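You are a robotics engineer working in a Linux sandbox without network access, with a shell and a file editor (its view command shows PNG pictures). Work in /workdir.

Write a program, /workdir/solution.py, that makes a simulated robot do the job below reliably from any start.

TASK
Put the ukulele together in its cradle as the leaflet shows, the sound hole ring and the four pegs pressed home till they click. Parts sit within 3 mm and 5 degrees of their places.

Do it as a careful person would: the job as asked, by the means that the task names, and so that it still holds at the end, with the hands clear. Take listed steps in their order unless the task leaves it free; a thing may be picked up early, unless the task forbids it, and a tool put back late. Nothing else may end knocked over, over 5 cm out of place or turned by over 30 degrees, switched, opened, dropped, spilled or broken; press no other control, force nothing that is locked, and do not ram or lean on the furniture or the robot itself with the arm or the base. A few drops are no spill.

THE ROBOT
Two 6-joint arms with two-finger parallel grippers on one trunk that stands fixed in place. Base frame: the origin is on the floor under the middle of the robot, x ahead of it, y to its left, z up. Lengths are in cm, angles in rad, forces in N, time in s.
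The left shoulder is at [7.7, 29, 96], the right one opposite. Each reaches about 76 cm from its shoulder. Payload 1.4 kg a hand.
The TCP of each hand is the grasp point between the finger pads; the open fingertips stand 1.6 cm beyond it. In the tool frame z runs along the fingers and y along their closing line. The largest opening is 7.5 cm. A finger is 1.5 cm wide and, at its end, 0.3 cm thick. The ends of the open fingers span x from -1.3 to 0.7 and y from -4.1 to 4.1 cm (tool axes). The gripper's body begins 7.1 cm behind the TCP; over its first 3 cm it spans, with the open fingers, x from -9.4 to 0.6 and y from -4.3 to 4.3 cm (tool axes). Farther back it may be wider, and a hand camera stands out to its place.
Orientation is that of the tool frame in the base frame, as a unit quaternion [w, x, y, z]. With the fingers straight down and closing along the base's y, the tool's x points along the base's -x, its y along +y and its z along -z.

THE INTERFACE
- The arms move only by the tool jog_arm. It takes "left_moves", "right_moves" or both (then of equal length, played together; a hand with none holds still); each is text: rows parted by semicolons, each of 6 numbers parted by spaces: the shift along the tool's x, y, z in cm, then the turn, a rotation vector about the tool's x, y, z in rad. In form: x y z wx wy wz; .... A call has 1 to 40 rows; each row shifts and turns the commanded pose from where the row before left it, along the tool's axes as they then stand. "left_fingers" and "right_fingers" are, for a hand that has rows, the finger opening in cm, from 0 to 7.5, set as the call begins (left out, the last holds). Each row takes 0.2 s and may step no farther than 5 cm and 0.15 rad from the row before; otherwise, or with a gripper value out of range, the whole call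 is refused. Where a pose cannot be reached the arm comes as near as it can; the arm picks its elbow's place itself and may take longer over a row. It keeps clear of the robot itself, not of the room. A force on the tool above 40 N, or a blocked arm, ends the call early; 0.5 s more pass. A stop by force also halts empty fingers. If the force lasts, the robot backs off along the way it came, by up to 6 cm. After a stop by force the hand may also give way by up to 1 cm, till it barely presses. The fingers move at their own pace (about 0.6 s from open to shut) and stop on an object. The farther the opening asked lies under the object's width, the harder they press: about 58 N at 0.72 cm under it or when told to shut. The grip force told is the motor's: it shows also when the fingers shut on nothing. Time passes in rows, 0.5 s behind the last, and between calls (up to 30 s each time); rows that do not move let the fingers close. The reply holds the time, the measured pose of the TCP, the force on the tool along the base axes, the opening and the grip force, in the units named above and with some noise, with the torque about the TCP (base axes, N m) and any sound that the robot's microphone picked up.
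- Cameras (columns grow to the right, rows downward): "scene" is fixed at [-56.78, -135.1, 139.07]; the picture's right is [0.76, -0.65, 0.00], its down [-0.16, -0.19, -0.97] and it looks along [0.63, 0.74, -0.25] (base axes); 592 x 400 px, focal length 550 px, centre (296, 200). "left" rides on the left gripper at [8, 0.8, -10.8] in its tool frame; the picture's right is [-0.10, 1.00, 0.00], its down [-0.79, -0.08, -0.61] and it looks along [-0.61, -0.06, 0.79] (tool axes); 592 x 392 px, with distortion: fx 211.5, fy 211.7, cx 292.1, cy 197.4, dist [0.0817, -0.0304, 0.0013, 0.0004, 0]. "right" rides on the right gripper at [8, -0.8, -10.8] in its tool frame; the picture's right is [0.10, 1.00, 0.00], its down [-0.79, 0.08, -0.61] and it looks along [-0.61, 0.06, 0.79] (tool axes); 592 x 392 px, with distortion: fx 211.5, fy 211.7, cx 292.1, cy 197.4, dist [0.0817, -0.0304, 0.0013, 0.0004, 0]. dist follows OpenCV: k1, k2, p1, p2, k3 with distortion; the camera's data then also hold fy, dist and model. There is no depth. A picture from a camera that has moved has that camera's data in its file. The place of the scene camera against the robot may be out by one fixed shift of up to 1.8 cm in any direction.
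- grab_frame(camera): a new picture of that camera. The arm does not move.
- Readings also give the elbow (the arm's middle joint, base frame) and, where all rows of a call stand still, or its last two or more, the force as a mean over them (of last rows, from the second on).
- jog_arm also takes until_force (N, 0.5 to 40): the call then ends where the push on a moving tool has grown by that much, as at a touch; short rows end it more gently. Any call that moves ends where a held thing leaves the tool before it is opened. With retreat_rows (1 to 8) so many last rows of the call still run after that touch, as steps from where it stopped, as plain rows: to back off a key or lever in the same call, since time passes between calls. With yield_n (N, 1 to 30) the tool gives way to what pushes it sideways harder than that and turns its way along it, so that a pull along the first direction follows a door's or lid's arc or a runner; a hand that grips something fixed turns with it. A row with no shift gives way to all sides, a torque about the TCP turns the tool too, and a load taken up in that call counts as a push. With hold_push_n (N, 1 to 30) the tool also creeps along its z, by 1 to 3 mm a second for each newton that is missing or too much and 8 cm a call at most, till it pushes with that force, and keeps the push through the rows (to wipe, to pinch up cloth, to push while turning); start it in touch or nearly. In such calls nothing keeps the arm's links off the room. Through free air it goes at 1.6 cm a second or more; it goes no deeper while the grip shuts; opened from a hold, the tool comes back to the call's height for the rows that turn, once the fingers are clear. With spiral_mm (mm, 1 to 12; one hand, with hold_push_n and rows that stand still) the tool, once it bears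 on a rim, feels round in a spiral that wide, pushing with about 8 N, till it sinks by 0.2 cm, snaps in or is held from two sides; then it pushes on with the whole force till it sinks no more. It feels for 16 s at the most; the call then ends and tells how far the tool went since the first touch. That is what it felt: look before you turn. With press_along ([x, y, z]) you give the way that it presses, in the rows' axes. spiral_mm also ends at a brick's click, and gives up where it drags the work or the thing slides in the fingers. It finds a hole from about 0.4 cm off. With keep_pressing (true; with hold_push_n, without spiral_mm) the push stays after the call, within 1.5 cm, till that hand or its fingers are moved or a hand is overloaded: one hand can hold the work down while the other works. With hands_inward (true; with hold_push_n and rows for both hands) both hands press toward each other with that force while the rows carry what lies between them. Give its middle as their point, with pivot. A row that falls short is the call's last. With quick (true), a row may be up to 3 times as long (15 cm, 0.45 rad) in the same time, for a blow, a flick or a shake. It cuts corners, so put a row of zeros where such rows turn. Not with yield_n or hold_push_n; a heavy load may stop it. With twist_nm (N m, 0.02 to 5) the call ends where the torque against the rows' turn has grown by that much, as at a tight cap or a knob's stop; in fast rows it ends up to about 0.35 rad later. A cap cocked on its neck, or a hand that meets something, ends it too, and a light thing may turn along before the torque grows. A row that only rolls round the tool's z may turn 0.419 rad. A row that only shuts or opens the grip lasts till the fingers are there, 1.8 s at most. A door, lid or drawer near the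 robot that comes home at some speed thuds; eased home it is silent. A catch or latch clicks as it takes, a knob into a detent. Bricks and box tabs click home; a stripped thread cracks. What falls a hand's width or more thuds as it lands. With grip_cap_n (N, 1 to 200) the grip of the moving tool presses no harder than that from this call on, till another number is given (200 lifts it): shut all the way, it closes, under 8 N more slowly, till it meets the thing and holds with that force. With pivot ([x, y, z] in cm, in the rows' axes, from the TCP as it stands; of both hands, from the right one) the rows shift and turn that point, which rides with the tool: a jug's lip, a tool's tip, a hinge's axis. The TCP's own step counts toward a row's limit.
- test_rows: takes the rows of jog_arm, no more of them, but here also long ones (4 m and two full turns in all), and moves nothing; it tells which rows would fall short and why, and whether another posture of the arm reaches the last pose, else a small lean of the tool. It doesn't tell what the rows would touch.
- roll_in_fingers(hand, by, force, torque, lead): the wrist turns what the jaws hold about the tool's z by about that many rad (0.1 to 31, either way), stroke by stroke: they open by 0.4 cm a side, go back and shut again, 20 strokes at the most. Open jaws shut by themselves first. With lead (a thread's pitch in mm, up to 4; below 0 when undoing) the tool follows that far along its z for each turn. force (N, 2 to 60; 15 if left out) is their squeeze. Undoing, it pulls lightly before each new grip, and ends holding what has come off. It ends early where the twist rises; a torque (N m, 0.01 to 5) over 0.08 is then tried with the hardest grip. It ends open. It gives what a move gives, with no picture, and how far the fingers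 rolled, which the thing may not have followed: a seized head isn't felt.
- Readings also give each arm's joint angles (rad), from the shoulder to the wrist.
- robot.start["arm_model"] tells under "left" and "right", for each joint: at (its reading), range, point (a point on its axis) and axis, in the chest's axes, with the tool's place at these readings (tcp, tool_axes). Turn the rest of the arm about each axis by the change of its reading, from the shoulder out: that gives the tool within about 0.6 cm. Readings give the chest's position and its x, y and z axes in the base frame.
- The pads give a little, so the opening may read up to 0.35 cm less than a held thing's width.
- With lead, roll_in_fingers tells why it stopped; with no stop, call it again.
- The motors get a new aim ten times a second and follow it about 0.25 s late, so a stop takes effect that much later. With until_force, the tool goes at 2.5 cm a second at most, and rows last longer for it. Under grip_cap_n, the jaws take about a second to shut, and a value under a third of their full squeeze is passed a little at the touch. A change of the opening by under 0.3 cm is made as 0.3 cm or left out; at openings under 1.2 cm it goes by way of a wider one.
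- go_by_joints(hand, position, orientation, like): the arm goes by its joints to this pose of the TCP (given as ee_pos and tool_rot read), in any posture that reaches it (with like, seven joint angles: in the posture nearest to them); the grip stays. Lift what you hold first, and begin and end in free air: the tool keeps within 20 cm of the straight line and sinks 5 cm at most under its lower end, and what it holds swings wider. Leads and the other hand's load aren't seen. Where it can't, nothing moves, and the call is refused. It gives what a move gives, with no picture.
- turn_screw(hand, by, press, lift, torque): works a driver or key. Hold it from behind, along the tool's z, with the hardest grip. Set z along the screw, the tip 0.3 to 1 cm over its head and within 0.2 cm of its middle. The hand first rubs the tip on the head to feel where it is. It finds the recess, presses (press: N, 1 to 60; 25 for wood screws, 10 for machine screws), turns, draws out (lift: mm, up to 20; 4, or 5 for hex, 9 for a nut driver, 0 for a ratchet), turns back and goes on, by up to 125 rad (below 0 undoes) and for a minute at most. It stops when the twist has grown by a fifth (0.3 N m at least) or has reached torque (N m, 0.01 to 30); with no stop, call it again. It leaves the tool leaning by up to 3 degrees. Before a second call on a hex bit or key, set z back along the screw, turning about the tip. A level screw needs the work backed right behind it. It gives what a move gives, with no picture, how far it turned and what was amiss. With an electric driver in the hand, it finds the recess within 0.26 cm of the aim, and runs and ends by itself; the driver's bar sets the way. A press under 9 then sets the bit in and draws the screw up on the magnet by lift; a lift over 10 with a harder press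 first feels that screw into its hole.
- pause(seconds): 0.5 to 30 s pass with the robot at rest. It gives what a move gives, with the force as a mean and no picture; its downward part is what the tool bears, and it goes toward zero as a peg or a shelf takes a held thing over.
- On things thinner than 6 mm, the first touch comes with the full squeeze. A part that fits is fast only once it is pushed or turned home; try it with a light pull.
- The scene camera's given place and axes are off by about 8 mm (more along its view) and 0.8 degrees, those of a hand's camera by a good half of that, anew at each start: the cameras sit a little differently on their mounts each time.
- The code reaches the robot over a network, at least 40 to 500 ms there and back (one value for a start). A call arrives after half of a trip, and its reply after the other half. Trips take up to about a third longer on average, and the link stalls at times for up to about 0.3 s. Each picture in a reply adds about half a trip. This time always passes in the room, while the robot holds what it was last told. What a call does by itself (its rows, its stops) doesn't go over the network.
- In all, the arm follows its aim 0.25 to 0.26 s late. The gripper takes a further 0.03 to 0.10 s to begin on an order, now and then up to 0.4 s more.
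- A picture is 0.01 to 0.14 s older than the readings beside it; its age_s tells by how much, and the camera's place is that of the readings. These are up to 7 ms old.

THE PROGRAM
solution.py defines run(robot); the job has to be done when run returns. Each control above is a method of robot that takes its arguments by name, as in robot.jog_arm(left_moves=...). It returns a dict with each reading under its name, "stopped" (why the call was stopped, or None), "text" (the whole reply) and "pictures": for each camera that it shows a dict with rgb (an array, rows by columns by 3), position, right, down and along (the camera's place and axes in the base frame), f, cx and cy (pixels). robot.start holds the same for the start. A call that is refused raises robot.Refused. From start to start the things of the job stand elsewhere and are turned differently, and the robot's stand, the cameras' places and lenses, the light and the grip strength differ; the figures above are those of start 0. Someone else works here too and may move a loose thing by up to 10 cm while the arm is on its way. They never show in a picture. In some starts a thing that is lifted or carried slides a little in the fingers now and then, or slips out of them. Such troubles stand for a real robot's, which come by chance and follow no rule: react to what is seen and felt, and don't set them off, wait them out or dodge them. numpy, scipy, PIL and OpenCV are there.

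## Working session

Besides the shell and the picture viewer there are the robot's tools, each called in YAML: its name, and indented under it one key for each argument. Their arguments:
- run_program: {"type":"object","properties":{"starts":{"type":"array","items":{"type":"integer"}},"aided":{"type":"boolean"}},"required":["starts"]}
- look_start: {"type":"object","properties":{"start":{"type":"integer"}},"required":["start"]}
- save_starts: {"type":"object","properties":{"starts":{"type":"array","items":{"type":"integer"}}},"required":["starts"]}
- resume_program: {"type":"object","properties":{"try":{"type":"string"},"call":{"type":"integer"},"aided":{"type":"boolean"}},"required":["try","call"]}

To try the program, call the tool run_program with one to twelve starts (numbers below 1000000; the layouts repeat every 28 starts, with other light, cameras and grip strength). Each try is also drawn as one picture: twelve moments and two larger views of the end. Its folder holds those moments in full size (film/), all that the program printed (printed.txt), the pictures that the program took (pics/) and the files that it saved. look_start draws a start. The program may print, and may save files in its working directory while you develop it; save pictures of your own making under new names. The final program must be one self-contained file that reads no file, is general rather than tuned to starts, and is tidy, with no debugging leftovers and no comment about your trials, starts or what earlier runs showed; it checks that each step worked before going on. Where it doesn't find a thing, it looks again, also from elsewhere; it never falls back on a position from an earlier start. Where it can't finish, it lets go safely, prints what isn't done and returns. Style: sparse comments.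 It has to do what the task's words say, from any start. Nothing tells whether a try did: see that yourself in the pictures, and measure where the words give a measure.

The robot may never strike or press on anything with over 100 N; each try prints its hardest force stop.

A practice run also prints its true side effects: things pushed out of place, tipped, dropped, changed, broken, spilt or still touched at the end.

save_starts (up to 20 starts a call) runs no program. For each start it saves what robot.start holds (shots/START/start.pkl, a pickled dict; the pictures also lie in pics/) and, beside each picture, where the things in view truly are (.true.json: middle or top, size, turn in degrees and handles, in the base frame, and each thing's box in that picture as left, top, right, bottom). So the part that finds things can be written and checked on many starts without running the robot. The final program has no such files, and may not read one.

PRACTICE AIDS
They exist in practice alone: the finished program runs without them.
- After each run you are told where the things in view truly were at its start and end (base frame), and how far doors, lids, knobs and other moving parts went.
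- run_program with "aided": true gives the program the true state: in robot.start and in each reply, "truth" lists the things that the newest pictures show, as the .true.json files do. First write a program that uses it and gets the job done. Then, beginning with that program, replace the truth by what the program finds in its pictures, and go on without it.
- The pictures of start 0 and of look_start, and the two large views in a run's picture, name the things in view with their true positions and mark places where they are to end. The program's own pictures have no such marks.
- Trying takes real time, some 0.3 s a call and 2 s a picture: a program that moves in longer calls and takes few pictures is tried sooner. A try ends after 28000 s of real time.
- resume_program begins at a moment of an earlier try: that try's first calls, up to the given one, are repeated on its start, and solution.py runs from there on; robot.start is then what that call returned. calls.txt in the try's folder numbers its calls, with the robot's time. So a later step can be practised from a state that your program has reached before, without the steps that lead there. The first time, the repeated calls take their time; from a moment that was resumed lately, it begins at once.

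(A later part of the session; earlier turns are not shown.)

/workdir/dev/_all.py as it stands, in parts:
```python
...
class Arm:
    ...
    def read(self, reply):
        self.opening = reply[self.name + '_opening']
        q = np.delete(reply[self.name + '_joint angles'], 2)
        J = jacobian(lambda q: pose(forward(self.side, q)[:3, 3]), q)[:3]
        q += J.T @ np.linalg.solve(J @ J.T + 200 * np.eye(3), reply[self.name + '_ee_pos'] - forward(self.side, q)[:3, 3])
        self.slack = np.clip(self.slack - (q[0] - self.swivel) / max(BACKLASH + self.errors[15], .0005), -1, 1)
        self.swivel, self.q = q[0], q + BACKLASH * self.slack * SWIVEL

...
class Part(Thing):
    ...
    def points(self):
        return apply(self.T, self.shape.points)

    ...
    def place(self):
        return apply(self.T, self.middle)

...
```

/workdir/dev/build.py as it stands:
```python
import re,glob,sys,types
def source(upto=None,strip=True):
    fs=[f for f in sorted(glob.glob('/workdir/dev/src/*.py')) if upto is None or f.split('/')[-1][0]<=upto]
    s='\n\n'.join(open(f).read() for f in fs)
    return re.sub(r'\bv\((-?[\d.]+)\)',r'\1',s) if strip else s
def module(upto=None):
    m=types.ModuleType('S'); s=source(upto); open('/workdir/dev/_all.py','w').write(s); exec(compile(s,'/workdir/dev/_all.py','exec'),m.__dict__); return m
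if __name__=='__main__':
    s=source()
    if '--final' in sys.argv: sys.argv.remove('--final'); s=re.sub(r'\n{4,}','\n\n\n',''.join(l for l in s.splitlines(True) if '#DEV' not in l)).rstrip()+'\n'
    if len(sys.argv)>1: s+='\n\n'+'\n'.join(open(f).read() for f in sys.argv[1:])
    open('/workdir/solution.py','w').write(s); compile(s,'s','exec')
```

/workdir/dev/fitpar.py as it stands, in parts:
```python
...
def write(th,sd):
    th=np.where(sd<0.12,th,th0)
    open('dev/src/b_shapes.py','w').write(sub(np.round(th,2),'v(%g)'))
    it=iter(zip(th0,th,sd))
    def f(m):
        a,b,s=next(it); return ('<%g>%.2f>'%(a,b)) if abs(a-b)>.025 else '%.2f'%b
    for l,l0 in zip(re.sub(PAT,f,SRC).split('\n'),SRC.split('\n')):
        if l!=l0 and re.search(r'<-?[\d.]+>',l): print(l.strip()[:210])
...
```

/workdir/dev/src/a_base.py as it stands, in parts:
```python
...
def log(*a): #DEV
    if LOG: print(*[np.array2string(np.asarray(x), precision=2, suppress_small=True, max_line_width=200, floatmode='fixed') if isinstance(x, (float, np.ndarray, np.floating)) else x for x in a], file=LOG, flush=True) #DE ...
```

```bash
sub(f,"                    self.views.append(view)\n","                    arm.mismatches = 0\n                    self.views.append(view)\n")
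sub(f,"            self.travel(arm, T)\n\n    def raised","            self.travel(arm, T, alone=False)\n\n    def raised")
between(f,"    def travel(self","        space, goal",'''    def travel(self, arm, T, opening=None, alone=True):
        """Takes the hand to a pose, over whatever lies between; to be alone, it sends the other one aside."""
        if alone:
            self.park(self.other(arm))
''')
sub(f,"    def standing(self)","    def other(self, arm):\n        return self.arms[arm is self.arms[0]]\n\n    def standing(self)")
sub(f,"            snap(view, things) #DEV\n            raise Trouble('a picture does not match the scene')\n","            snap(view, things) #DEV\n            arm.mismatches += 1\n            raise Trouble('a picture does not match the scene')\n        arm.mismatches = 0\n")
sub(f,"            part.loosen(.4, 6 if part.name not in ('neck', 'fretboard') else 2)\n","""            if part.riding:
                part.cov = cov + part.slide(4)
            else:
                part.loosen(.4, 6 if part.name not in ('neck', 'fretboard') else 2)
""")
between(f,"        if shown > .3 and (share","    def spot",'''        if shown > .3 and (share < .35 or share < .55 and there < .4) and not part.seat:
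            self.lose(part)

    def lose(self, part):
        part.found, self.views = False, self.views[-1:]

    def face(self, part, view):
        """Turns a part that looks much alike from both sides round, if the picture speaks for that."""
        things, T, options = self.fixtures + self.standing() + hand_things(view.opening), part.T, []
        for turn in HALF_TURNS[:2]:
            part.T, part.cov = T @ turn, part.doubt(.1, 1)
            share = view.fit(things, [part], (3, 2), [part])[part][0]
            options.append((share + min(presence(view, things, part)[0], 1), part.T))
        log('  face', options[0][0], options[1][0]) #DEV
        part.T = options[int(options[1][0] > options[0][0] + .08)][1]

''')
sub(f,"part.kept_out()","part.kept_out(self.table)",0)
sub(f,"norm(apply(part.T, part.middle) - place)","norm(part.place - place)")
sub(f,"    def find(self, part):","    def find(self, part, looks=40):")
sub(f,"places, views = list(SEARCHED), self.views","places, views = [np.r_[place, 0] if place[0] < 10 else apply(self.table.T, (*place, 0)) for place in SEARCHED], self.views")
sub(f,"norm(place - part.T[:2, 3]))","norm(place - part.place))")
sub(f,"        part.not_at, suspect = [], None\n        for _ in range(40):\n            score, *found = max([self.spot(part, view) for view in views], key=lambda result: result[0])",
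"        part.not_at, suspect = part.not_at[-2:], None\n        for k in range(looks):\n            score, *found = max([(0,)] + [self.spot(part, view) for view in views], key=lambda result: result[0])")
sub(f,"                part.found, (part.T, part.cov, part.flat) = True, found\n                return\n","                part.found, (part.T, part.cov, part.flat) = True, found\n                return True\n            if k % 14 == 13:\n                part.not_at = []\n")
sub(f,"self.look_at((*places[-1], 0) if suspect is None else suspect)]\n        raise Trouble('the %s was not found' % part.name)","self.look_at(places[-1] if suspect is None else suspect)]\n        return False")
sub(f,"PARK = ((22, 42, 99), 30, 0)\n","")
sub(f,"SEARCHED = ","PARK = ((22, 42, 99), 30, 0)\nSEARCHED = ")
E
cat > src/i_hands.py <<'E'
# ---------------------------------------------------------------- handling

class Hands(Scene):
    """The moves that touch things."""

    def take_hold(self, arm, T, width, name):
        way = T[:3, 2]
        arm.exit = -3.5 * way
        arm.settle(backed(T, 1.6), FINGERTIPS, way, .08)
        if arm.advance(T, FINGERTIPS, way, stride=.45) and arm.short_of(T, FINGERTIPS, way) > .3:
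            raise Trouble('the fingers met something beside the %s' % name)
        arm.relax()
        arm.settle(T, FINGERTIPS, 0 * way, .1, 3)
        arm.grip(0)
        log('gripped', name, width, arm.opening, gap(T, arm.T) * (1, 1, 1, 57, 57, 57)) #DEV
        if not width - .55 < arm.opening < width + .3 or arm.opening < .08:
            raise Trouble('the %s was missed' % name)
        arm.relax()

    def pick(self, arm, part, grasp):
        grasps = GRASPS[part.name]
        G, width, planned = grasps.T[grasp], grasps.width[grasp], part.T @ grasps.T[grasp]
        self.travel(arm, backed(planned, HOVER), opening_for(width, GAP + .4))
        part.loosen(.3, 3)
        view = self.look(arm, part)
        if part.name == 'bridge':
            self.face(part, view)
        if part.name == 'ring':
            part.T = min((part.T @ turn for turn in SYMMETRIES['ring']), key=lambda T: norm(gap(planned, T @ G)[3:]))
        change = gap(planned, part.T @ G)
        if norm(change[:3]) > 1.2 or norm(change[3:]) > 10 * DEG:
            raise Trouble('the %s lies otherwise than planned' % part.name)
        part.tried.append((arm, grasp))
        arm.line(backed(part.T @ G, 2), opening=opening_for(width))
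        self.look(arm, part)
        self.take_hold(arm, part.T @ G, width, part.name)
        tip = pose(FINGERTIPS[0])
        slip = gap(tip, inv(arm.T) @ part.T @ G @ tip) * (1, 0, 1, 0, 1, 0)
        part.T, part.riding, part.flat, arm.held = tip @ step(slip) @ inv(G @ tip), True, False, part
        part.cov, part.not_at, arm.exit = part.doubt(.04, 1.5), [], 3 * Z

    def lift(self, arm):
        arm.line(moved(arm.T, 2.8 * Z), .8)
        arm.exit = None
        self.look(arm, arm.held)

    def leave(self, arm):
        """Opens the fingers a little and draws them back."""
        arm.relax()
        T, part, arm.exit = arm.T, arm.held, -3.5 * arm.T[:3, 2]
        arm.grip(min(arm.opening + 1, 7.5))
        if part:
            part.T, part.riding, part.flat, arm.held = T @ part.T, False, False, None
            part.cov = part.doubt(.12, 2.5)
        arm.line(backed(arm.T, 2), .6)
        arm.line(moved(backed(arm.T, 2), Z), 1.5, opening=max(arm.opening, 4))
        arm.exit = None

    def put_down(self, arm, spot):
        part = arm.held
        self.travel(arm, moved(spot @ inv(part.T), 2 * Z))
        if part.found:
            self.look(arm, part)
        arm.exit = 3 * Z
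        arm.advance(spot @ inv(part.T), FINGERTIPS, -Z, .2, .35, patience=.6)
        self.leave(arm)
        self.look(arm, part)

    def lay_aside(self, arm):
        space, part = self.space(), arm.held
        spots, cost = free_spots(part, space)
        tool = spots @ inv(part.T)
        cost = cost + strain(arm, [tool, backed(tool, 4)], [(space, moved(tool, .3 * Z), min(arm.opening + 1, 7.5))]).clip(0, 50)
        cost = cost + 50 * (leeway(arm.joints(tool)) < 0) + .03 * norm(tool[:, :3, 3] - arm.T[:3, 3])
        if not len(cost):
            raise Trouble('there is no room for the %s' % part.name)
        self.put_down(arm, spots[cost.argmin()])

    def insert(self, arm, seat, turn):
        """Brings the held part over or before its seat and feels it in."""
        part, deep = arm.held, seat.entry > 2
        goal = lambda: seat.T @ turn @ inv(part.T)
        hover = lambda gap: moved(goal(), -(seat.entry + gap) * seat.way)
        probes = lambda: apply(part.T, seat.probes)
        left = lambda: arm.short_of(goal(), probes(), seat.way)
        focus = [part] + ([seat.carrier] if seat.carrier is self.named('neck') else [])
        self.travel(arm, hover(1.5))
        self.look(arm, *focus)
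        for attempt in range(8):
            if attempt % 3 == 0 or deep:
                arm.line(hover(.45))
                arm.settle(hover(.45), probes(), seat.way, .1, 4)
                self.look(arm, *focus)
            off = np.cross(self.random.normal(0, .02 * min(attempt, 4), 3), seat.way)
            arm.settle(moved(hover(.35), off), probes(), seat.way, .04)
            arm.exit = -(seat.entry + 1) * seat.way
            if deep:
                poke = .6 if part.name == 'neck' else 3.6
                log('poke', off, truth(part)) #DEV
                arm.advance(moved(hover(-poke), off), probes(), seat.way, 0, .25 if part.name == 'neck' else .35, seat.entry * .1 if part.name == 'neck' else -9, .6)
                arm.relax()
                self.look(arm, *focus)
                log('poked', left(), gap(seat.T @ turn, arm.T @ part.T) * (1, 1, 1, 57, 57, 57), truth(part)) #DEV
                if part.name == 'peg' and left() < seat.entry - .8:
                    return
                if part.name == 'neck' and left() < seat.entry - .3:
                    arm.press(goal(), probes().mean(0) - 2 * part.T[:3, :3] @ seat.local_way, seat.way, 7, .3, sway=1.3 * DEG)
            else:
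                arm.advance(moved(goal(), off), probes(), seat.way, .3, .25, seat.entry - .3)
            log('insert', part.name, attempt, left(), off, (apply(goal(), probes()) - apply(arm.T, probes())).ravel(), truth(part)) #DEV
            if left() < seat.short:
                return
            arm.relax()
            arm.line(moved(arm.T, -(seat.entry + .35 - left()) * seat.way), .5)
        raise Trouble('the %s does not go in' % part.name)

    def touch(self, arms, place, opening, alone=True):
        """Sets the fingertips of one of the arms on a place; returns the arm and its pose."""
        space, options = self.space(), []
        for arm in arms:
            turns = np.array([leaning(a * DEG, lean * DEG) for a in range(0, 360, 10) for lean in (8, 16, 24, 32, 40, 46, 52)])
            poses = np.array([pose(place() - R @ TIP, R) for R in turns])
            cost = strain(arm, [moved(poses, -1.5 * Z), moved(poses, 3 * Z)], [(space, moved(poses, .9 * Z), opening)])
            outward = unit((place() - shoulder(arm.side) - arm.errors[:3]) * (1, 1, 0))
            cost += 1.5 * (1 + turns[:, 2, 2]) + 2 * (1 + unit(turns[:, :, 0] * (1, 1, 0)) @ outward)
            options.append((cost.min() + .02 * norm(place() - arm.T[:3, 3]), arm, turns[cost.argmin()]))
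        cost, arm, R = min(options, key=lambda option: option[0])
        if np.isinf(cost):
            raise Trouble('a place cannot be pressed on')
        log('touch', arm.name, cost, R[:, 2]) #DEV
        self.travel(arm, pose(place() + 2.2 * Z - R @ TIP, R), opening, alone)
        self.look(arm)
        T, arm.exit = pose(place() - R @ TIP, R), 3.5 * Z
        arm.settle(moved(T, .9 * Z), TIP[None], -Z, .08, 4)
        arm.advance(T, TIP[None], -Z, 3, .3, patience=.5)
        return arm, T

    def withdraw(self, arm, opening=None):
        arm.relax()
        if arm.exit is not None:
            shift, arm.exit = arm.exit, None
            arm.line(moved(arm.T, shift), opening=opening)

    def press_down(self, part, seat):
        spot, opening, limit = PRESSES[part.name]
        self.arms[0].heard = self.arms[1].heard = ''
        arm, T = self.touch(self.arms, lambda: apply(part.T, spot), opening)
        seat.clicked = arm.clicked() or arm.press(T, TIP, -Z, limit, 1.5)
        self.withdraw(arm, 5)
        part.loosen(.2, 2)
        self.look(arm, part)

    def press_peg(self, arm, seat):
        """Pushes the held peg home while the other hand keeps the neck down in its rest."""
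        part, neck = arm.held, seat.carrier
        arm.exit = None
        place = lambda: apply(neck.T, (.7 * np.sign(seat.way[0]), -5.5, .56))
        helper, T = self.touch([self.other(arm)], place, 1.5, alone=False)
        helper.press(T, TIP, -Z, 9, 2.5, 1.6)
        for attempt in range(3):
            turn = min(SYMMETRIES['peg'], key=lambda turn: norm(gap(seat.T @ turn, arm.T @ part.T)[3:]))
            tip = part.T[:3, 3]
            T = pose(apply(arm.T, tip), (seat.T @ turn @ inv(part.T))[:3, :3]) @ pose(-tip)
            arm.drive([arm.joints(T)], loaded=True)
            seat.clicked = arm.press(T, tip, seat.way, 13 + attempt, seat.entry, .7)
            arm.relax()
            log('PEG', seat.clicked, truth(part)) #DEV
            if seat.clicked:
                break
            self.look(arm, part, neck)
        self.leave(arm)
        self.withdraw(helper)

    def haul(self, shifts):
        """Slides the board along x with both hands, each by its own shift. The world frame goes with the board."""
        space, holds = self.space(), {}
        for arm, shift in zip(self.arms, shifts):
            cost, *hold = plan_haul(arm, shift, space)
            log('HAUL', arm.name, shift, cost, apply(hold[0], TIP), np.arccos(-hold[0][2, 2]) / DEG) #DEV
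            if np.isfinite(cost):
                holds[arm] = shift, *hold
        if len(holds) < 2:
            raise Trouble('the board cannot be held')
        for arm, (_, T, width) in holds.items():
            self.park(arm)
        for arm, (_, T, width) in holds.items():
            self.travel(arm, backed(T, 3), opening_for(width), alone=False)
            self.look(arm)
            self.take_hold(arm, T, width, 'board')
        ends = lambda: np.array([apply(arm.T, TIP) for arm in self.arms]) * (1, 1, 0)
        before, way = ends(), np.sign(sum(shifts)) * X
        left = {arm: shift * way[0] for arm, (shift, _, _) in holds.items()}
        pushes = {arm: arm.pushes(moved(arm.T, left[arm] * way), TIP, way, 1.2, rise=.4 * (way[0] < 0)) for arm in holds}
        try:
            for arm in self.arms * 40:
                if left[arm] > max(.6, left[self.other(arm)] - 3):
                    force, left[arm] = next(pushes[arm])
                    if force > 16:
                        break
        finally:
            for arm in self.arms:
                arm.relax()
            after = ends()
            turn = np.cross(unit(before[0] - before[1]), unit(after[0] - after[1]))
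            self.rebase(pose(before.mean(0), rot(-turn)) @ pose(-after.mean(0)))
        for arm in self.arms:
            self.leave(arm)
        for arm in self.arms:
            self.look(arm)
            log('HAULED', self.table.T[:2, 3], rotvec(self.table.T[:3, :3])[2] / DEG, arm.errors[:3], truth(self.body)) #DEV

    def rebase(self, M):
        for arm in self.arms:
            arm.errors = arm.rebased(M)
            arm.unlearn()
        self.table.T, self.views = M @ self.table.T, []
        for part in self.standing():
            if part.floor() == TABLE_Z:
                part.T = M @ part.T
                part.loosen(.5, 2)
            elif part.floor() is None and not part.seat:
                part.found = False


# Where a part is pressed on, how far the fingers are open for that, and the force.
PRESSES = dict(neck=((0, -.8, 0), 2, 8), fretboard=((0, -9, .56), 2, 6), nut=((0, 0, 1.1), 1.5, 4), ring=((0, 0, .32), 4.35, 18),
               bridge=((0, .6, .9), 2, 6), saddle=((0, 0, 1.1), 1.5, 4))
E
rm src/i_job.py; cat > src/j_job.py <<'E'
# ---------------------------------------------------------------- the job

NEAR = (54, 52)  # how far before the base the body's middle line may lie, at the left and at the right hand
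CLICKING = ('ring', 'peg')


class Job(Hands):
    def __init__(self, robot):
        super().__init__(robot)
        self.neck, self.located, self.hauls = self.named('neck'), set(), 0
        self.seats = seats_of(self.body, self.neck, self.named('bridge'))

    def survey(self):
        for arm in self.arms:
            if arm not in self.located:
                self.station(self.other(arm), *PARK)
                self.locate(arm)
                self.located.add(arm)
        for part in self.parts:
            if not part.found:
                self.find(part, 4 if part.name == 'saddle' else 14)
                log('FOUND', part.name, part.found, part.place) #DEV

    def need(self, part):
        if not part.found and not self.find(part):
            raise Trouble('the %s was not found' % part.name)

    def move(self, part, seat, later=None):
        """Picks a part up and brings it into its seat or to a better spot."""
        route = plan(self.arms, part, seat, self.space(part), later)
        if np.isinf(route.cost):
            part.loosen(.5, 5)
            self.look_at(part.place, part)
            raise Trouble('the %s cannot be taken' % part.name)
        arm, G = route.arm, GRASPS[part.name].T[route.grasp] #DEV
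        log('ROUTE', part.name, route.cost, arm.name, 'lean/tilt', np.arcsin(G[2, :2]) / DEG, G[:3, 3], part.place, isinstance(route.target, tuple) or route.target[:3, 3]) #DEV
        arm, stuck = route.arm, part.name == 'peg' and seat.holds(part)
        self.pick(arm, part, route.grasp)
        if not stuck:
            self.lift(arm)
            if not isinstance(route.target, tuple):
                self.put_down(arm, route.target)
                part.tried = []
                return
            arm.heard = ''
            self.insert(arm, *route.target)
            seat.clicked = arm.clicked()
        if part.name == 'peg':
            self.press_peg(arm, seat)
        else:
            self.leave(arm)
        if seat.clicked:
            part.T = min((seat.T @ turn for turn in SYMMETRIES.get(part.name, [np.eye(4)])), key=lambda T: norm(gap(T, part.T)[3:]))
        else:
            self.look(arm, part)
        log('RELEASED', part.name, np.array(seat.misfit(part)), seat.clicked, truth(part)) #DEV

    def clear_away(self, in_the_way, later):
        for part in self.parts:
            for _ in range(3):
                if part.cov is not None and not part.seat and in_the_way(part):
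                    self.need(part)
                    if in_the_way(part):
                        self.move(part, next(seat for seat in self.seats if seat.kind == part.name), later)

    def bring_near(self):
        """Draws the board to where the hands reach the whole neck from above."""
        shifts = [min(near + arm.errors[0], 0) for arm, near in zip(self.arms, NEAR)]
        if shifts[1] > -2.5 or self.hauls > 3:
            return
        later = [copy.copy(arm) for arm in self.arms]
        for arm, shift in zip(later, shifts):
            arm.errors = arm.rebased(pose(-shift * X))
        self.clear_away(lambda part: part.points[:, 0].min() < -22.3, later)
        self.hauls += 1
        self.haul(shifts)
        if NEAR[1] + self.arms[1].errors[0] < -2.5:
            raise Trouble('the board is still far off')

    def clear_neck_rest(self):
        under = lambda part: part is not self.neck and (abs(part.points[:, :2] - (0, -27)) < (2.8, 15)).all(1).any()
        self.clear_away(under, self.arms)

    def fill(self, seat):
        loose = [part for part in self.parts if part.name == seat.kind and not part.seat]
        for turn in range(6):
            part = min(loose, key=lambda part: (not part.found, not seat.holds(part), part.place[0]))
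            if not seat.clicked:
                self.need(part)
            if seat.clicked or seat.holds(part) and seat.kind not in CLICKING and seat.misfit(part)[1] < (.15 if turn < 2 else .25):
                return self.fix(part, seat)
            if seat.holds(part) and seat.kind in PRESSES:
                self.press_down(part, seat)
                log('PRESSED', part.name, np.array(seat.misfit(part)), seat.clicked, truth(part)) #DEV
            else:
                self.move(part, seat)
        raise Trouble('the %s is not home' % seat.kind)

    def fix(self, part, seat):
        part.seat, seat.part, part.found, part.tried = seat, part, True, []
        if part is not self.neck:
            part.T = seat.T
            seat.carrier.riders.append(part)

    def inspect(self):
        """Looks at the parts that only lie in their seats, and takes any that has moved as loose again."""
        for seat in self.seats:
            part = seat.part
            if part and part is not self.neck and seat.kind not in CLICKING:
                for _ in range(2):
                    view = self.look_at(part.place, *[self.neck][:seat.carrier is self.neck])
                    things = self.fixtures + self.standing() + hand_things(view.opening)
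                    part.cov = part.doubt(.2, 1.5)
                    share = view.fit(things, [part], (6, 3, 2), part.group())[part][0]
                    log('INSPECT', part.name, share, np.array(seat.misfit(part)), truth(part)) #DEV
                    sits = share > .5 and seat.holds(part) and seat.misfit(part)[1] < .28
                    if sits:
                        part.move_to(seat.T)
                        break
                if not sits:
                    self.unfix(part, share > .5)

    def unfix(self, part, found):
        for rider in [rider for rider in part.riders]:
            self.unfix(rider, found)
        part.seat.carrier.riders.remove(part)
        part.seat.part, part.seat, part.found = None, None, found

    def askew(self):
        """The angle between the neck and the body."""
        self.look_at((0, -14, TOP), self.body, self.neck, nearest=27)
        log('ASKEW', gap(self.seats[0].T, self.neck.T) * (1, 1, 1, 57, 57, 57), gap(np.eye(4), self.body.T) * (1, 1, 1, 57, 57, 57), truth(self.neck)) #DEV
        return gap(self.seats[0].T, self.neck.T)[5]

    def straighten(self):
        """The joint has play: swings the head by a peg till the neck is in line with the body."""
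        for _ in range(5):
            angle = self.askew()
            if abs(angle) < .3 * DEG:
                return
            grasps, options = GRASPS['peg'], []
            for part, arm in itertools.product([seat.part for seat in self.seats[6:8]], self.arms):
                chosen = np.flatnonzero(grasps.final)
                cost = grasps.cost[chosen] + strain_lying(arm, grasps, chosen, part.T, self.space(part))
                options.append((cost.min(), arm, part, chosen[cost.argmin()]))
            _, arm, part, k = min(options, key=lambda option: option[0])
            self.travel(arm, backed(part.T @ grasps.T[k], 2.5), opening_for(grasps.width[k]))
            self.look(arm, self.neck)
            self.take_hold(arm, part.T @ grasps.T[k], grasps.width[k], 'peg')
            shift = angle * (part.place[1] - self.neck.T[1, 3]) * X
            arm.advance(moved(arm.T, shift), FINGERTIPS, unit(shift), 0, .2, patience=2)
            self.neck.move_to(self.neck.T @ pose(turn=rot(-angle * Z)))
            self.leave(arm)
        raise Trouble('the neck stays askew')

    def put_back(self):
        for _ in range(3):
            shifts = [apply(self.table.T, (0, y, 0))[0] for y in (20, -33)]
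            if max(shifts) < 2.5:
                return
            self.haul(np.maximum(shifts, 0))

    def recover(self):
        """Gets both hands clear and empty."""
        for arm in self.arms:
            part = arm.held
            if part and arm.opening < GRASPS[part.name].width.min() / 4:
                part.T, part.riding, arm.held = arm.T @ part.T, False, None
                self.lose(part)
            if arm.held and arm.exit is None and any(seat.holds(self.placed(arm)) for seat in self.seats if seat.kind == part.name):
                self.leave(arm)
            if not arm.held and arm.exit is not None:
                arm.relax()
                arm.grip(min(arm.opening + 1, 7.5))
            self.withdraw(arm)
        for arm in self.arms:
            if arm.held:
                self.lay_aside(arm)
            if arm.mismatches > 1:
                self.park(self.other(arm))
                self.park(arm)
                arm.unlearn()
                self.locate(arm)

    @staticmethod
    def placed(arm):
        part = copy.copy(arm.held)
        part.T = arm.T @ part.T
        return part

    def attempt(self, step, *arguments, tries=8):
        for k in range(tries):
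            try:
                if k:
                    self.recover()
                step(*arguments)
                checkpoint(self) #DEV
                return
            except (Trouble, self.robot.Refused) as trouble:
                log('TROUBLE', step.__name__, trouble) #DEV
                reason = trouble
        raise Trouble(reason)

    def assemble(self):
        self.attempt(self.survey)
        self.attempt(self.bring_near)
        if not self.neck.seat:
            self.attempt(self.clear_neck_rest)
        for _ in range(3):
            for seat in self.seats:
                if not seat.part:
                    self.attempt(self.fill, seat, tries=10)
            self.attempt(self.straighten)
            self.attempt(self.inspect)
            if all(seat.part for seat in self.seats):
                return

    def finish(self):
        self.recover()
        self.put_back()
        if all(seat.part for seat in self.seats):
            self.straighten()

    def rest(self):
        self.recover()
        for arm in self.arms:
            self.park(arm)


def run(robot):
    job = Job(robot)
    for phase in (job.assemble, lambda: job.attempt(job.finish, tries=4), lambda: job.attempt(job.rest, tries=3)):
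        try:
            phase()
        except Trouble as trouble:
            print('Gave up:', trouble)
    missing = [seat.kind for seat in job.seats if not seat.part]
    print('Not fitted: ' + ', '.join(missing) if missing else 'The ukulele is put together.')
E
python - <<'E'
s=open('/workdir/dev/src/h_scene.py').read()
s=s.replace("def viewpoint(self, point, arms):","def viewpoint(self, point, nearest):").replace("        for arm in arms:\n            heading","        for arm in self.arms:\n            heading").replace("(-.6, -.15, .15, 19)","(-.6, -.15, .15, nearest)")
s=s.replace("def look_at(self, point, *focus, arms=None):","def look_at(self, point, *focus, nearest=19):").replace("np.array(point, float), arms or self.arms)","np.array(point, float), nearest)")
open('/workdir/dev/src/h_scene.py','w').write(s)
E
cat > run_a.py <<'E'
_run=run; _Job=Job
def run(robot):
    import traceback,pickle,os,time
    global checkpoint,Job
    class Count:
        n=0; start=robot.start; Refused=robot.Refused; pics=0; k=0
        def __getattr__(s,k):
            def f(**a):
                Count.n+=1; Count.pics+=k=='grab_frame'; r=getattr(robot,k)(**a)
                if r.get('truth'): TRUTH['now']=r['truth']['things'] if isinstance(r['truth'],dict) else r['truth']
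                return r
            return f
    t0=time.time(); cfg=eval(open('/workdir/dev/cfg.txt').read()); cfg={**cfg.get('all',{}),**cfg.get(int(os.getcwd().split('start')[-1]),{})}
    TRUTH['also']=cfg.get('also',('body',))
    class Stop(Exception): pass
    def checkpoint(job):
        Count.k+=1; P=job.parts+[job.body]
        pickle.dump(dict(n=Count.n,k=Count.k,table=job.table.T,hauls=job.hauls,clicked=[s.clicked for s in job.seats],arms=[{a:v for a,v in vars(x).items() if a not in('robot','held')} for x in job.arms],
            parts=[dict({a:v for a,v in vars(p).items() if a not in('shape','seat','riders','tried')},seat=p.seat and job.seats.index(p.seat),riders=[job.parts.index(r) for r in p.riders]) for p in P]),open('ck%d.pkl'%Count.k,'wb'))
        done=sum(bool(s.part) for s in job.seats)
        log('CHECKPOINT',Count.k,'done',done,'call',Count.n,'pics',Count.pics,'t',int(time.time()-t0))
        if done>=cfg.get('stop',99) or Count.k>=cfg.get('stopk',99): raise Stop
    if cfg.get('ck'):
        d=pickle.load(open(cfg['ck'],'rb')); Count.n=d['n']; Count.k=d['k']-2; Arm.__init__=lambda s,r,n:vars(s).update(d['arms'][n=='right'],robot=r,held=None)
        def Job(r):
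            job=_Job(r); job.table.T=d['table']; job.hauls=d['hauls']; job.located=set(job.arms)
            for s,c in zip(job.seats,d['clicked']): s.clicked=c
            for p,v in zip(job.parts+[job.body],d['parts']):
                vars(p).update(v,seat=None if v['seat'] is None else job.seats[v['seat']],riders=[job.parts[r] for r in v['riders']])
                if p.seat: p.seat.part=p
            exec(cfg.get('code',''),globals(),locals())
            return job
    try: _run(Count())
    except Stop: pass
    except Exception: print(traceback.format_exc()[-500:])
E
cat > t16.py <<'E'
from surv import *
S=build.module(); S.checkpoint=lambda j:0
exec(open('t8.py').read().split('\n',2)[2].split("if __name__")[0])
for st in map(int,sys.argv[1:]):
    arms,parts=world(st); print('L%d'%st,end=' ')
    sp=S.Space([(o.shape,o.T) for o in parts if o.points[:,0].min()>-22.3],np.eye(4))
    for a,n in zip(arms,S.NEAR):
        sh=min(n+a.errors[0],0); c,T,w=S.plan_haul(a,sh,sp); print('%.0f c%.1f'%(sh,c),S.apply(T,S.TIP).round(1),round(np.degrees(np.arccos(-T[2,2]))),end=' | ')
    print([p.name for p in parts if p.points[:,0].min()<-22.3])
E
sed -i 's/costs = costs - 6 \* poses\[:, 2, 2\]/costs = costs - 6 * poses[:, 2, 2]/' src/g_space.py; python build.py run_a.py; python t16.py $(seq 0 27)
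```

```text
L0 -9 c4.7 [ 4.  20.5  0.2] 45 | -11 c5.2 [  1.5 -27.    2.6] 40 | ['neck']
L1 -4 c4.8 [ 2.8 20.5  0.2] 45 | -6 c5.2 [  1.5 -27.    2.6] 40 | ['bridge']
L2 -4 c4.8 [ 2.8 20.5  0.2] 45 | -6 c5.2 [  1.5 -27.    2.6] 40 | []
L3 -4 c4.8 [ 2.8 20.5  0.2] 45 | -6 c5.2 [  1.5 -27.    2.6] 40 | []
L4 -4 c4.7 [ 4.  20.5  0.2] 45 | -6 c5.2 [  1.5 -27.    2.6] 40 | []
L5 -4 c4.7 [ 4.  20.5  0.2] 45 | -6 c5.2 [  1.5 -27.    2.6] 40 | []
L6 -4 c4.8 [ 2.8 20.5  0.2] 45 | -6 c5.2 [  1.5 -27.    2.6] 40 | []
L7 -9 c4.8 [ 2.8 20.5  0.2] 45 | -11 c5.2 [  1.5 -27.    2.6] 40 | []
L8 -4 c4.7 [ 4.  20.5  0.2] 45 | -6 c5.2 [  1.5 -27.    2.6] 40 | ['bridge']
L9 -4 c4.7 [ 4.  20.5  0.2] 45 | -6 c5.2 [  1.5 -27.    2.6] 40 | ['bridge']
L10 -9 c4.8 [ 2.8 20.5  0.2] 45 | -11 c5.2 [  1.5 -27.    2.6] 40 | ['bridge']
L11 -9 c4.7 [ 4.  20.5  0.2] 45 | -11 c5.2 [  1.5 -27.    2.6] 40 | ['neck']
L12 -4 c4.9 [-3.5 20.5  0.2] 45 | -6 c5.2 [  1.5 -27.    2.6] 40 | []
L13 0 c4.7 [ 4.  20.5  0.2] 45 | 0 c5.2 [  1.5 -27.    2.6] 40 | ['bridge']
L14 -14 c4.8 [ 4.  20.5  0.2] 45 | -16 c5.8 [ -1.5 -27.    2.6] 45 | ['bridge']
L15 -4 c4.7 [ 4.  20.5  0.2] 45 | -6 c5.2 [  1.5 -27.    2.6] 40 | ['neck']
L16 -4 c4.7 [ 4.  20.5  0.2] 45 | -6 c5.2 [  1.5 -27.    2.6] 40 | []
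L17 -4 c4.8 [ 2.8 20.5  0.2] 45 | -6 c5.2 [  1.5 -27.    2.6] 40 | ['neck']
L18 -9 c4.8 [ 2.8 20.5  0.2] 45 | -11 c5.2 [  1.5 -27.    2.6] 40 | ['bridge']
L19 0 c4.7 [ 4.  20.5  0.2] 45 | -1 c5.2 [  1.5 -27.    2.6] 40 | []
L20 -4 c4.8 [ 2.8 20.5  0.2] 45 | -6 c5.2 [  1.5 -27.    2.6] 40 | []
L21 -4 c4.9 [-3.5 20.5  0.2] 45 | -6 c5.2 [  1.5 -27.    2.6] 40 | []
L22 -14 c4.7 [ 4.  20.5  0.2] 45 | -16 c5.4 [-16.5 -33.    1. ] 45 | ['neck']
L23 -4 c4.7 [ 4.  20.5  0.2] 45 | -6 c5.2 [  1.5 -27.    2.6] 40 | []
L24 -4 c4.7 [ 4.  20.5  0.2] 45 | -6 c5.2 [  1.5 -27.    2.6] 40 | []
L25 -4 c4.9 [-3.5 20.5  0.2] 45 | -6 c5.2 [  1.5 -27.    2.6] 40 | ['bridge']
L26 -4 c4.8 [ 4.  20.5  0.2] 45 | -6 c5.2 [  1.5 -27.    2.6] 40 | []
L27 -4 c4.8 [ 2.8 20.5  0.2] 45 | -6 c5.2 [  1.5 -27.    2.6] 40 | []
```

```bash
cd /workdir/dev; python - <<'E'
s=open('src/j_job.py').read()
s=s.replace("lambda part: part.points[:, 0].min() < -22.3, later","lambda part: part.place[0] < -21.5 or (part.points < (-22, 99, -.3)).all(1).any(), later")
open('src/j_job.py','w').write(s)
E
echo "{'all':dict(stop=1)}" > cfg.txt; python build.py run_a.py
```

```text
(no output)
```

run_program:
  starts: [1,14,12,0]
  aided: true

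```text
start 1: the program ran to its end; ended at 304 s after 165 calls; force stops 0; side effects: none; picture: runs/034_start1/film.png
truly, at the start (base frame, cm): ukulele neck middle [41.5, -19.2, 77.2], turned -90.0 degrees; ukulele fretboard middle [40.0, 25.0, 76.0], turned -90.0 degrees; ebony string nut middle [54.5, 33.5, 76.2], turned -90.0 degrees; ukulele bridge middle [37.1, 1.3, 75.4], turned 152.0 degrees; bridge saddle middle [62.0, 29.3, 75.4], turned 18.0 degrees; sound hole ring middle [56.0, 39.3, 75.4], turned -36.0 degrees; friction peg middle [51.3, -35.0, 76.5], turned 0.0 degrees; friction peg middle [55.5, -35.0, 76.5], turned 0.0 degrees; friction peg middle [59.7, -35.0, 76.5], turned 0.0 degrees; friction peg middle [63.9, -35.0, 76.5], turned 0.0 degrees; blue patch plug middle [60.5, 43.2, 74.7], turned -90.0 degrees; blue patch plug middle [60.5, 47.4, 74.7], turned -90.0 degrees; red patch plug middle [60.5, 51.6, 74.7], turned -90.0 degrees
truly, at the end (base frame, cm): ukulele neck middle [53.4, -13.4, 78.7], turned -90.0 degrees; ukulele fretboard middle [35.6, 25.1, 76.0], turned -91.0 degrees; ukulele bridge middle [32.4, 1.4, 75.4], turned 151.0 degrees; friction peg middle [46.3, -35.0, 76.5], turned 0.0 degrees; friction peg middle [50.5, -35.1, 76.5], turned 0.0 degrees; friction peg middle [54.7, -35.1, 76.5], turned 0.0 degrees; friction peg middle [58.9, -35.2, 76.5], turned 0.0 degrees; ukulele work board middle [46.8, -1.1, 76.9], turned -91.0 degrees; ukulele body middle [53.5, 12.8, 78.0], turned -90.0 degrees; ukulele kit leaflet middle [83.3, -9.4, 87.3], turned -95.0 degrees

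start 14: the program ran to its end; ended at 150 s after 36 calls; force stops 0; side effects: none; picture: runs/034_start14/film.png
truly, at the start (base frame, cm): ukulele neck middle [51.5, -14.2, 77.2], turned -90.0 degrees; ukulele fretboard middle [50.0, 30.0, 76.0], turned -90.0 degrees; ebony string nut middle [64.5, 38.5, 76.2], turned -90.0 degrees; ukulele bridge middle [44.0, 12.5, 74.5], turned 177.0 degrees; bridge saddle middle [73.1, 42.5, 75.4], turned 59.0 degrees; sound hole ring middle [57.0, 38.5, 75.4], turned -90.0 degrees; friction peg middle [61.3, -30.0, 76.5], turned 0.0 degrees; friction peg middle [65.5, -30.0, 76.5], turned 0.0 degrees; friction peg middle [69.7, -30.0, 76.5], turned 0.0 degrees; friction peg middle [73.9, -30.0, 76.5], turned 0.0 degrees
truly, at the end (base frame, cm): ukulele neck middle [51.5, -14.2, 77.2], turned -90.0 degrees; ukulele fretboard middle [50.0, 30.0, 76.0], turned -90.0 degrees; ukulele bridge middle [44.0, 12.5, 74.5], turned 177.0 degrees; sound hole ring middle [57.0, 38.5, 75.4], turned -90.0 degrees; friction peg middle [61.3, -30.0, 76.5], turned 0.0 degrees; friction peg middle [65.5, -30.0, 76.5], turned 0.0 degrees; friction peg middle [69.7, -30.0, 76.5], turned 0.0 degrees; friction peg middle [73.9, -30.0, 76.5], turned 0.0 degrees
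Gave up: a place cannot be looked at
Not fitted: neck, fretboard, nut, ring, bridge, saddle, peg, peg, peg, peg

start 12: the program ran to its end; ended at 434 s after 304 calls; force stops 0; side effects: none; picture: runs/034_start12/film.png
truly, at the start (base frame, cm): ukulele neck middle [41.5, -29.2, 77.2], turned -90.0 degrees; ukulele fretboard middle [40.0, 15.0, 76.0], turned -90.0 degrees; ebony string nut middle [54.5, 23.5, 76.2], turned -90.0 degrees; ukulele bridge middle [52.6, -17.1, 75.4], turned -99.0 degrees; bridge saddle middle [63.0, 26.3, 75.4], turned -54.0 degrees; sound hole ring middle [47.0, 23.5, 75.4], turned -90.0 degrees; friction peg middle [51.3, -45.0, 76.5], turned 0.0 degrees; friction peg middle [55.5, -45.0, 76.5], turned 0.0 degrees; friction peg middle [59.7, -45.0, 76.5], turned 0.0 degrees; friction peg middle [63.9, -45.0, 76.5], turned 0.0 degrees; ukulele work board middle [51.5, -11.0, 76.9], turned -90.0 degrees; red patch plug middle [60.5, 41.6, 74.7], turned -90.0 degrees; blue patch plug middle [60.5, 37.4, 74.7], turned -90.0 degrees; red patch plug middle [60.5, 45.8, 74.7], turned -90.0 degrees; blue patch plug middle [60.5, 33.2, 74.7], turned -90.0 degrees; ukulele body middle [58.0, 3.0, 78.0], turned -90.0 degrees
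truly, at the end (base frame, cm): ukulele neck middle [52.8, -23.8, 78.7], turned -93.0 degrees; ukulele fretboard middle [36.4, 15.0, 76.0], turned -92.0 degrees; ebony string nut middle [51.2, 23.0, 76.2], turned -92.0 degrees; ukulele bridge middle [40.7, -7.2, 75.4], turned -92.0 degrees; bridge saddle middle [59.8, 25.6, 75.4], turned -56.0 degrees; sound hole ring middle [43.7, 23.3, 75.4], turned -92.0 degrees; friction peg middle [45.8, -45.3, 76.5], turned -1.0 degrees; friction peg middle [50.0, -45.4, 76.5], turned -1.0 degrees; friction peg middle [54.2, -45.5, 76.5], turned -1.0 degrees; friction peg middle [58.4, -45.7, 76.5], turned -1.0 degrees; ukulele work board middle [47.1, -11.3, 76.9], turned -92.0 degrees; ukulele body middle [54.0, 2.3, 78.0], turned -92.0 degrees; ukulele kit leaflet middle [83.2, -14.3, 87.3], turned -87.0 degrees; patch chart middle [54.9, -17.3, 55.8], turned -90.0 degrees; yellow patch plug middle [60.5, -55.2, 74.7], turned -90.0 degrees

start 0: the program ran to its end; ended at 402 s after 195 calls; force stops 0; side effects: none; picture: runs/034_start0/film.png
truly, at the start (base frame, cm): ukulele neck middle [40.1, -21.1, 75.7], turned -84.0 degrees; ukulele fretboard middle [45.0, 25.0, 76.0], turned -90.0 degrees; ebony string nut middle [59.5, 33.5, 76.2], turned -90.0 degrees; ukulele bridge middle [44.6, 10.2, 75.4], turned -71.0 degrees; sound hole ring middle [52.5, 31.2, 75.4], turned -17.0 degrees; friction peg middle [56.3, -35.0, 76.5], turned 0.0 degrees; friction peg middle [60.5, -35.0, 76.5], turned 0.0 degrees; friction peg middle [64.7, -35.0, 76.5], turned 0.0 degrees; friction peg middle [68.9, -35.0, 76.5], turned 0.0 degrees; ukulele work board middle [56.5, -1.0, 76.9], turned -90.0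 degrees; ukulele body middle [63.0, 13.0, 78.0], turned -90.0 degrees
truly, at the end (base frame, cm): ukulele neck middle [53.5, -13.6, 78.7], turned -91.0 degrees; ukulele fretboard middle [35.9, 24.8, 76.0], turned -91.0 degrees; ukulele bridge middle [37.0, 7.5, 75.4], turned -80.0 degrees; friction peg middle [46.4, -35.4, 76.5], turned 1.0 degrees; friction peg middle [50.6, -35.4, 76.5], turned 1.0 degrees; friction peg middle [54.8, -35.5, 76.5], turned 1.0 degrees; friction peg middle [59.0, -35.5, 76.5], turned 1.0 degrees; ukulele work board middle [47.0, -1.4, 76.9], turned -91.0 degrees; ukulele body middle [53.8, 12.5, 78.0], turned -90.0 degrees; ukulele kit leaflet middle [88.5, -3.4, 87.3], turned -83.0 degrees; patch chart middle [59.9, -7.3, 55.8], turned -90.0 degrees
```

```bash
cd /workdir/dev; cat > l.sh <<'E'
#!/bin/bash
# l.sh run-glob [head] [grep -v pattern] [from pattern]
for d in /workdir/runs/$1; do echo == $d; cat $d/printed.txt | tail -3; sed 's/  */ /g; s/\[ /[/g; s/, /,/g' $d/log.txt | sed -n "/${4:-.}/,\$p" | grep -v "^ snap\|^find\|^travel\|^located\|^mount\|${3:-^zzz}" | cut -c1-190 | awk '{ if ($1=="adv") {last=$0} else { if (last!="") print last; last=""; print } }' | head -${2:-70}; done
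E
cat > s.sh <<'E'
#!/bin/bash
# s.sh run-glob [pattern] : short summary
for d in /workdir/runs/$1; do echo == $d; cat $d/printed.txt | tail -3; sed 's/  */ /g; s/\[ /[/g; s/, /,/g' $d/log.txt | grep "${2:-^TROUBLE\|^ROUTE\|^RELEASED\|^PRESSED\|^PEG\|^ASKEW\|^HAULED\|^INSPECT\|^ !}" | cut -c1-${3:-170}; done
E
chmod +x s.sh; ./l.sh '034_start1' 90 '^look\|^ adv\|^ held'; ./s.sh '034_start14' '^TROUBLE\|^FOUND\|^find' | head -40
```

```text
== /workdir/runs/034_start1
FOUND neck True [-16.44 -32.09 2.27]
FOUND fretboard True [-18.00 11.94 1.06]
FOUND ring False [8.80 -24.40 6.15]
FOUND bridge True [-20.83 -11.83 0.30]
FOUND nut True [-3.48 20.50 1.30]
FOUND peg True [-2.46 -47.92 1.60]
FOUND peg True [5.93 -48.02 1.60]
FOUND peg True [-6.66 -47.91 1.58]
FOUND peg True [1.72 -47.94 1.60]
FOUND saddle True [3.96 16.17 0.55]
CHECKPOINT 1 done 0 call 44 pics 16 t 151
HAUL left -3.25 4.69 [4.00 20.50 0.25] 45.00
HAUL right -5.22 5.20 [1.50 -27.00 2.60] 40.00
gripped board 1.60 1.48 [-0.06 -0.02 0.03 0.08 0.07 -0.13]
gripped board 2.09 2.00 [-0.12 0.07 0.03 -0.43 -0.01 0.19]
 press l 1.78 3.29 [0.00 -0.03 0.13] [-0.08 -2.24 0.05] T[58.0,13.0,78.0] y-90.0 t0
 press r 1.66 5.18 [0.00 0.02 0.05] [-0.39 -2.59 -0.47] T[58.0,13.0,78.0] y-90.0 t0
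 press l 3.41 3.18 [-0.00 0.01 0.11] [-0.07 -2.25 0.24] T[57.9,13.0,78.0] y-90.0 t0
 press r 3.22 5.02 [-0.00 0.07 0.07] [-0.22 -2.60 -0.31] T[57.8,12.9,78.0] y-90.0 t0
 press l 4.65 2.81 [0.00 0.02 0.07] [-0.08 -1.91 0.28] T[57.7,12.9,78.0] y-90.0 t0
 press r 4.74 4.84 [0.00 0.13 0.02] [-0.16 -2.49 -0.02] T[57.6,12.9,78.0] y-90.0 t0
 press l 5.66 2.29 [-0.00 0.07 0.04] [-0.00 -1.44 0.56] T[57.3,12.9,78.0] y-90.0 t0
 press r 6.06 4.53 [0.00 0.18 -0.02] [-0.24 -2.06 0.29] T[57.2,12.9,78.0] y-90.0 t0
 press l 6.33 1.55 [0.00 0.11 0.04] [-0.07 -1.13 0.84] T[56.7,13.0,78.0] y-89.0 t0
 press r 6.70 3.77 [-0.00 0.22 -0.04] [-0.22 -1.45 0.46] T[56.4,13.0,78.0] y-89.0 t0
 press l 6.81 0.68 [0.00 0.16 -0.01] [-0.02 -0.50 1.00] T[55.9,13.0,78.0] y-89.0 t0
 press r 7.30 2.98 [-0.00 0.28 -0.04] [-0.17 -1.07 0.58] T[55.6,13.0,78.0] y-89.0 t0
 press l 7.13 -0.30 [0.00 0.18 0.00] [0.02 -0.14 1.12] T[55.0,13.1,78.0] y-89.0 t0
 press r 7.39 1.84 [-0.00 0.24 -0.11] [-0.24 -0.54 0.61] T[54.5,13.0,78.0] y-89.0 t0
 press r 7.74 0.89 [0.00 0.13 -0.12] [-0.16 -0.94 -0.12] T[53.9,12.9,78.0] y-90.0 t0
 press r 8.45 0.18 [-0.00 0.10 -0.10] [-0.19 -1.30 -0.64] T[53.5,12.8,78.0] y-91.0 t0
HAULED [4.52 0.14] 0.68 [-53.15 -12.77 -75.06] T[53.5,12.8,78.0] y-91.0 t0 T[53.5,12.8,78.0] y-91.0 t0
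HAULED [4.52 0.14] 0.68 [-52.15 -13.78 -75.05] T[53.5,12.8,78.0] y-91.0 t0 T[53.5,12.8,78.0] y-91.0 t0
CHECKPOINT 2 done 0 call 103 pics 20 t 281
CHECKPOINT 3 done 0 call 103 pics 20 t 281
ROUTE neck 0.63 left lean/tilt [-37.50 0.00] [0.00 -1.38 0.36] [-16.42 -32.14 2.30] True
gripped neck 4.31 4.26 [-0.05 -0.09 -0.01 0.19 -0.17 0.21]
poke [0.00 0.00 0.00] T[53.2,-13.1,83.9] y-91.0 t1 T[53.5,12.8,78.0] y-91.0 t0
poked 3.48 [-0.01 -0.15 3.49 -0.20 0.27 0.18] T[53.3,-13.3,82.4] y-90.0 t1 T[53.5,12.8,78.0] y-91.0 t0
 press l 0 2.73 [-0.06 -0.14 0.00] [-0.21 0.33 0.27] T[53.3,-13.3,81.6] y-90.0 t1 T[53.5,12.8,78.0] y-91.0 t0
 press l 0.17 2.41 [-0.02 -0.16 0.00] [-0.28 0.19 0.27] T[53.3,-13.3,81.3] y-90.0 t1 T[53.5,12.8,78.0] y-91.0 t0
 press l 0.22 2.03 [-0.02 -0.15 0.00] [-0.26 0.14 0.17] T[53.3,-13.3,81.0] y-90.0 t1 T[53.5,12.8,78.0] y-91.0 t0
 press l 0.46 1.76 [-0.01 -0.16 0.00] [-0.23 0.21 0.17] T[53.3,-13.3,80.7] y-90.0 t1 T[53.5,12.8,78.0] y-91.0 t0
 press l 0.37 1.31 [-0.05 -0.15 0.00] [-0.27 0.28 0.36] T[53.3,-13.3,80.2] y-90.0 t1 T[53.5,12.8,78.0] y-91.0 t0
 press l 0.62 1.03 [-0.05 -0.16 0.00] [-0.24 0.34 0.35] T[53.3,-13.3,80.0] y-90.0 t1 T[53.5,12.8,78.0] y-91.0 t0
 press l 0.55 0.60 [-0.03 -0.12 0.00] [-0.10 0.35 0.40] T[53.3,-13.3,79.5] y-90.0 t1 T[53.5,12.8,78.0] y-91.0 t0
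 press l 0.51 0.18 [-0.05 -0.11 0.00] [-0.03 0.49 0.40] T[53.3,-13.3,79.1] y-90.0 t0 T[53.5,12.8,78.0] y-91.0 t0
 press l 0.63 -0.16 [-0.02 -0.14 0.00] [-0.07 0.52 0.49] T[53.4,-13.3,78.8] y-90.0 t0 T[53.5,12.8,78.0] y-91.0 t0
 press l 1.41 -0.17 [-0.00 -0.15 -0.00] [-0.07 0.52 0.49] T[53.4,-13.3,78.8] y-90.0 t0 T[53.5,12.8,78.0] y-91.0 t0
 press l 2.18 -0.19 [-0.05 -0.16 0.00] [-0.18 0.56 0.50] T[53.3,-13.4,78.7] y-90.0 t0 T[53.5,12.8,78.0] y-91.0 t0
 press l 2.92 -0.23 [-0.09 -0.17 0.00] [-0.24 0.64 0.42] T[53.3,-13.4,78.7] y-90.0 t0 T[53.5,12.8,78.0] y-91.0 t0
 press l 3.73 -0.23 [-0.11 -0.36 0.00] [-0.74 0.78 0.29] T[53.4,-13.3,78.6] y-90.0 t0 T[53.5,12.8,78.0] y-90.0 t0
 press l 4.44 -0.28 [-0.05 -0.40 0.00] [-0.80 0.79 0.26] T[53.4,-13.3,78.6] y-90.0 t0 T[53.5,12.8,78.0] y-90.0 t0
 press l 5.17 -0.32 [-0.04 -0.31 0.00] [-0.54 0.69 0.31] T[53.4,-13.3,78.6] y-90.0 t0 T[53.5,12.8,78.0] y-90.0 t0
insert neck 0 -0.32 [0.00 0.00 0.00] [0.06 0.33 0.31 0.07 0.33 0.32] T[53.4,-13.3,78.6] y-90.0 t0 T[53.5,12.8,78.0] y-90.0 t0
RELEASED neck [0.28 -0.04 0.52] False T[53.4,-13.4,78.7] y-90.0 t0 T[53.5,12.8,78.0] y-90.0 t0
CHECKPOINT 4 done 1 call 165 pics 27 t 384
== /workdir/runs/034_start14
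Gave up: a place cannot be looked at
Not fitted: neck, fretboard, nut, ring, bridge, saddle, peg, peg, peg, peg
find neck 0.82 [-16.45 -32.06 2.31]
FOUND neck True [-16.45 -32.06 2.31]
find fretboard 0.91 [-17.96 12.04 1.09]
FOUND fretboard True [-17.96 12.04 1.09]
find ring 0.42 None
find ring 0.95 [-11.06 20.51 0.59]
FOUND ring True [-11.06 20.51 0.59]
find bridge 0.96 [-23.93 -5.51 -0.44]
FOUND bridge True [-23.93 -5.51 -0.44]
find nut 0.67 [-5.58 -47.75 0.26]
find nut 0 None
TROUBLE survey a picture does not match the scene
find nut 0.62 [-16.64 -21.33 0.26]
find nut 0.68 [31.53 -13.26 -0.30]
TROUBLE survey a place cannot be looked at
find nut 0.68 [31.53 -13.26 -0.30]
TROUBLE survey a place cannot be looked at
find nut 0.68 [31.53 -13.26 -0.30]
TROUBLE survey a place cannot be looked at
find nut 0.68 [31.53 -13.26 -0.30]
TROUBLE survey a place cannot be looked at
find nut 0.68 [31.53 -13.26 -0.30]
TROUBLE survey a place cannot be looked at
find nut 0.68 [31.53 -13.26 -0.30]
TROUBLE survey a place cannot be looked at
find nut 0.68 [31.53 -13.26 -0.30]
TROUBLE survey a place cannot be looked at
```

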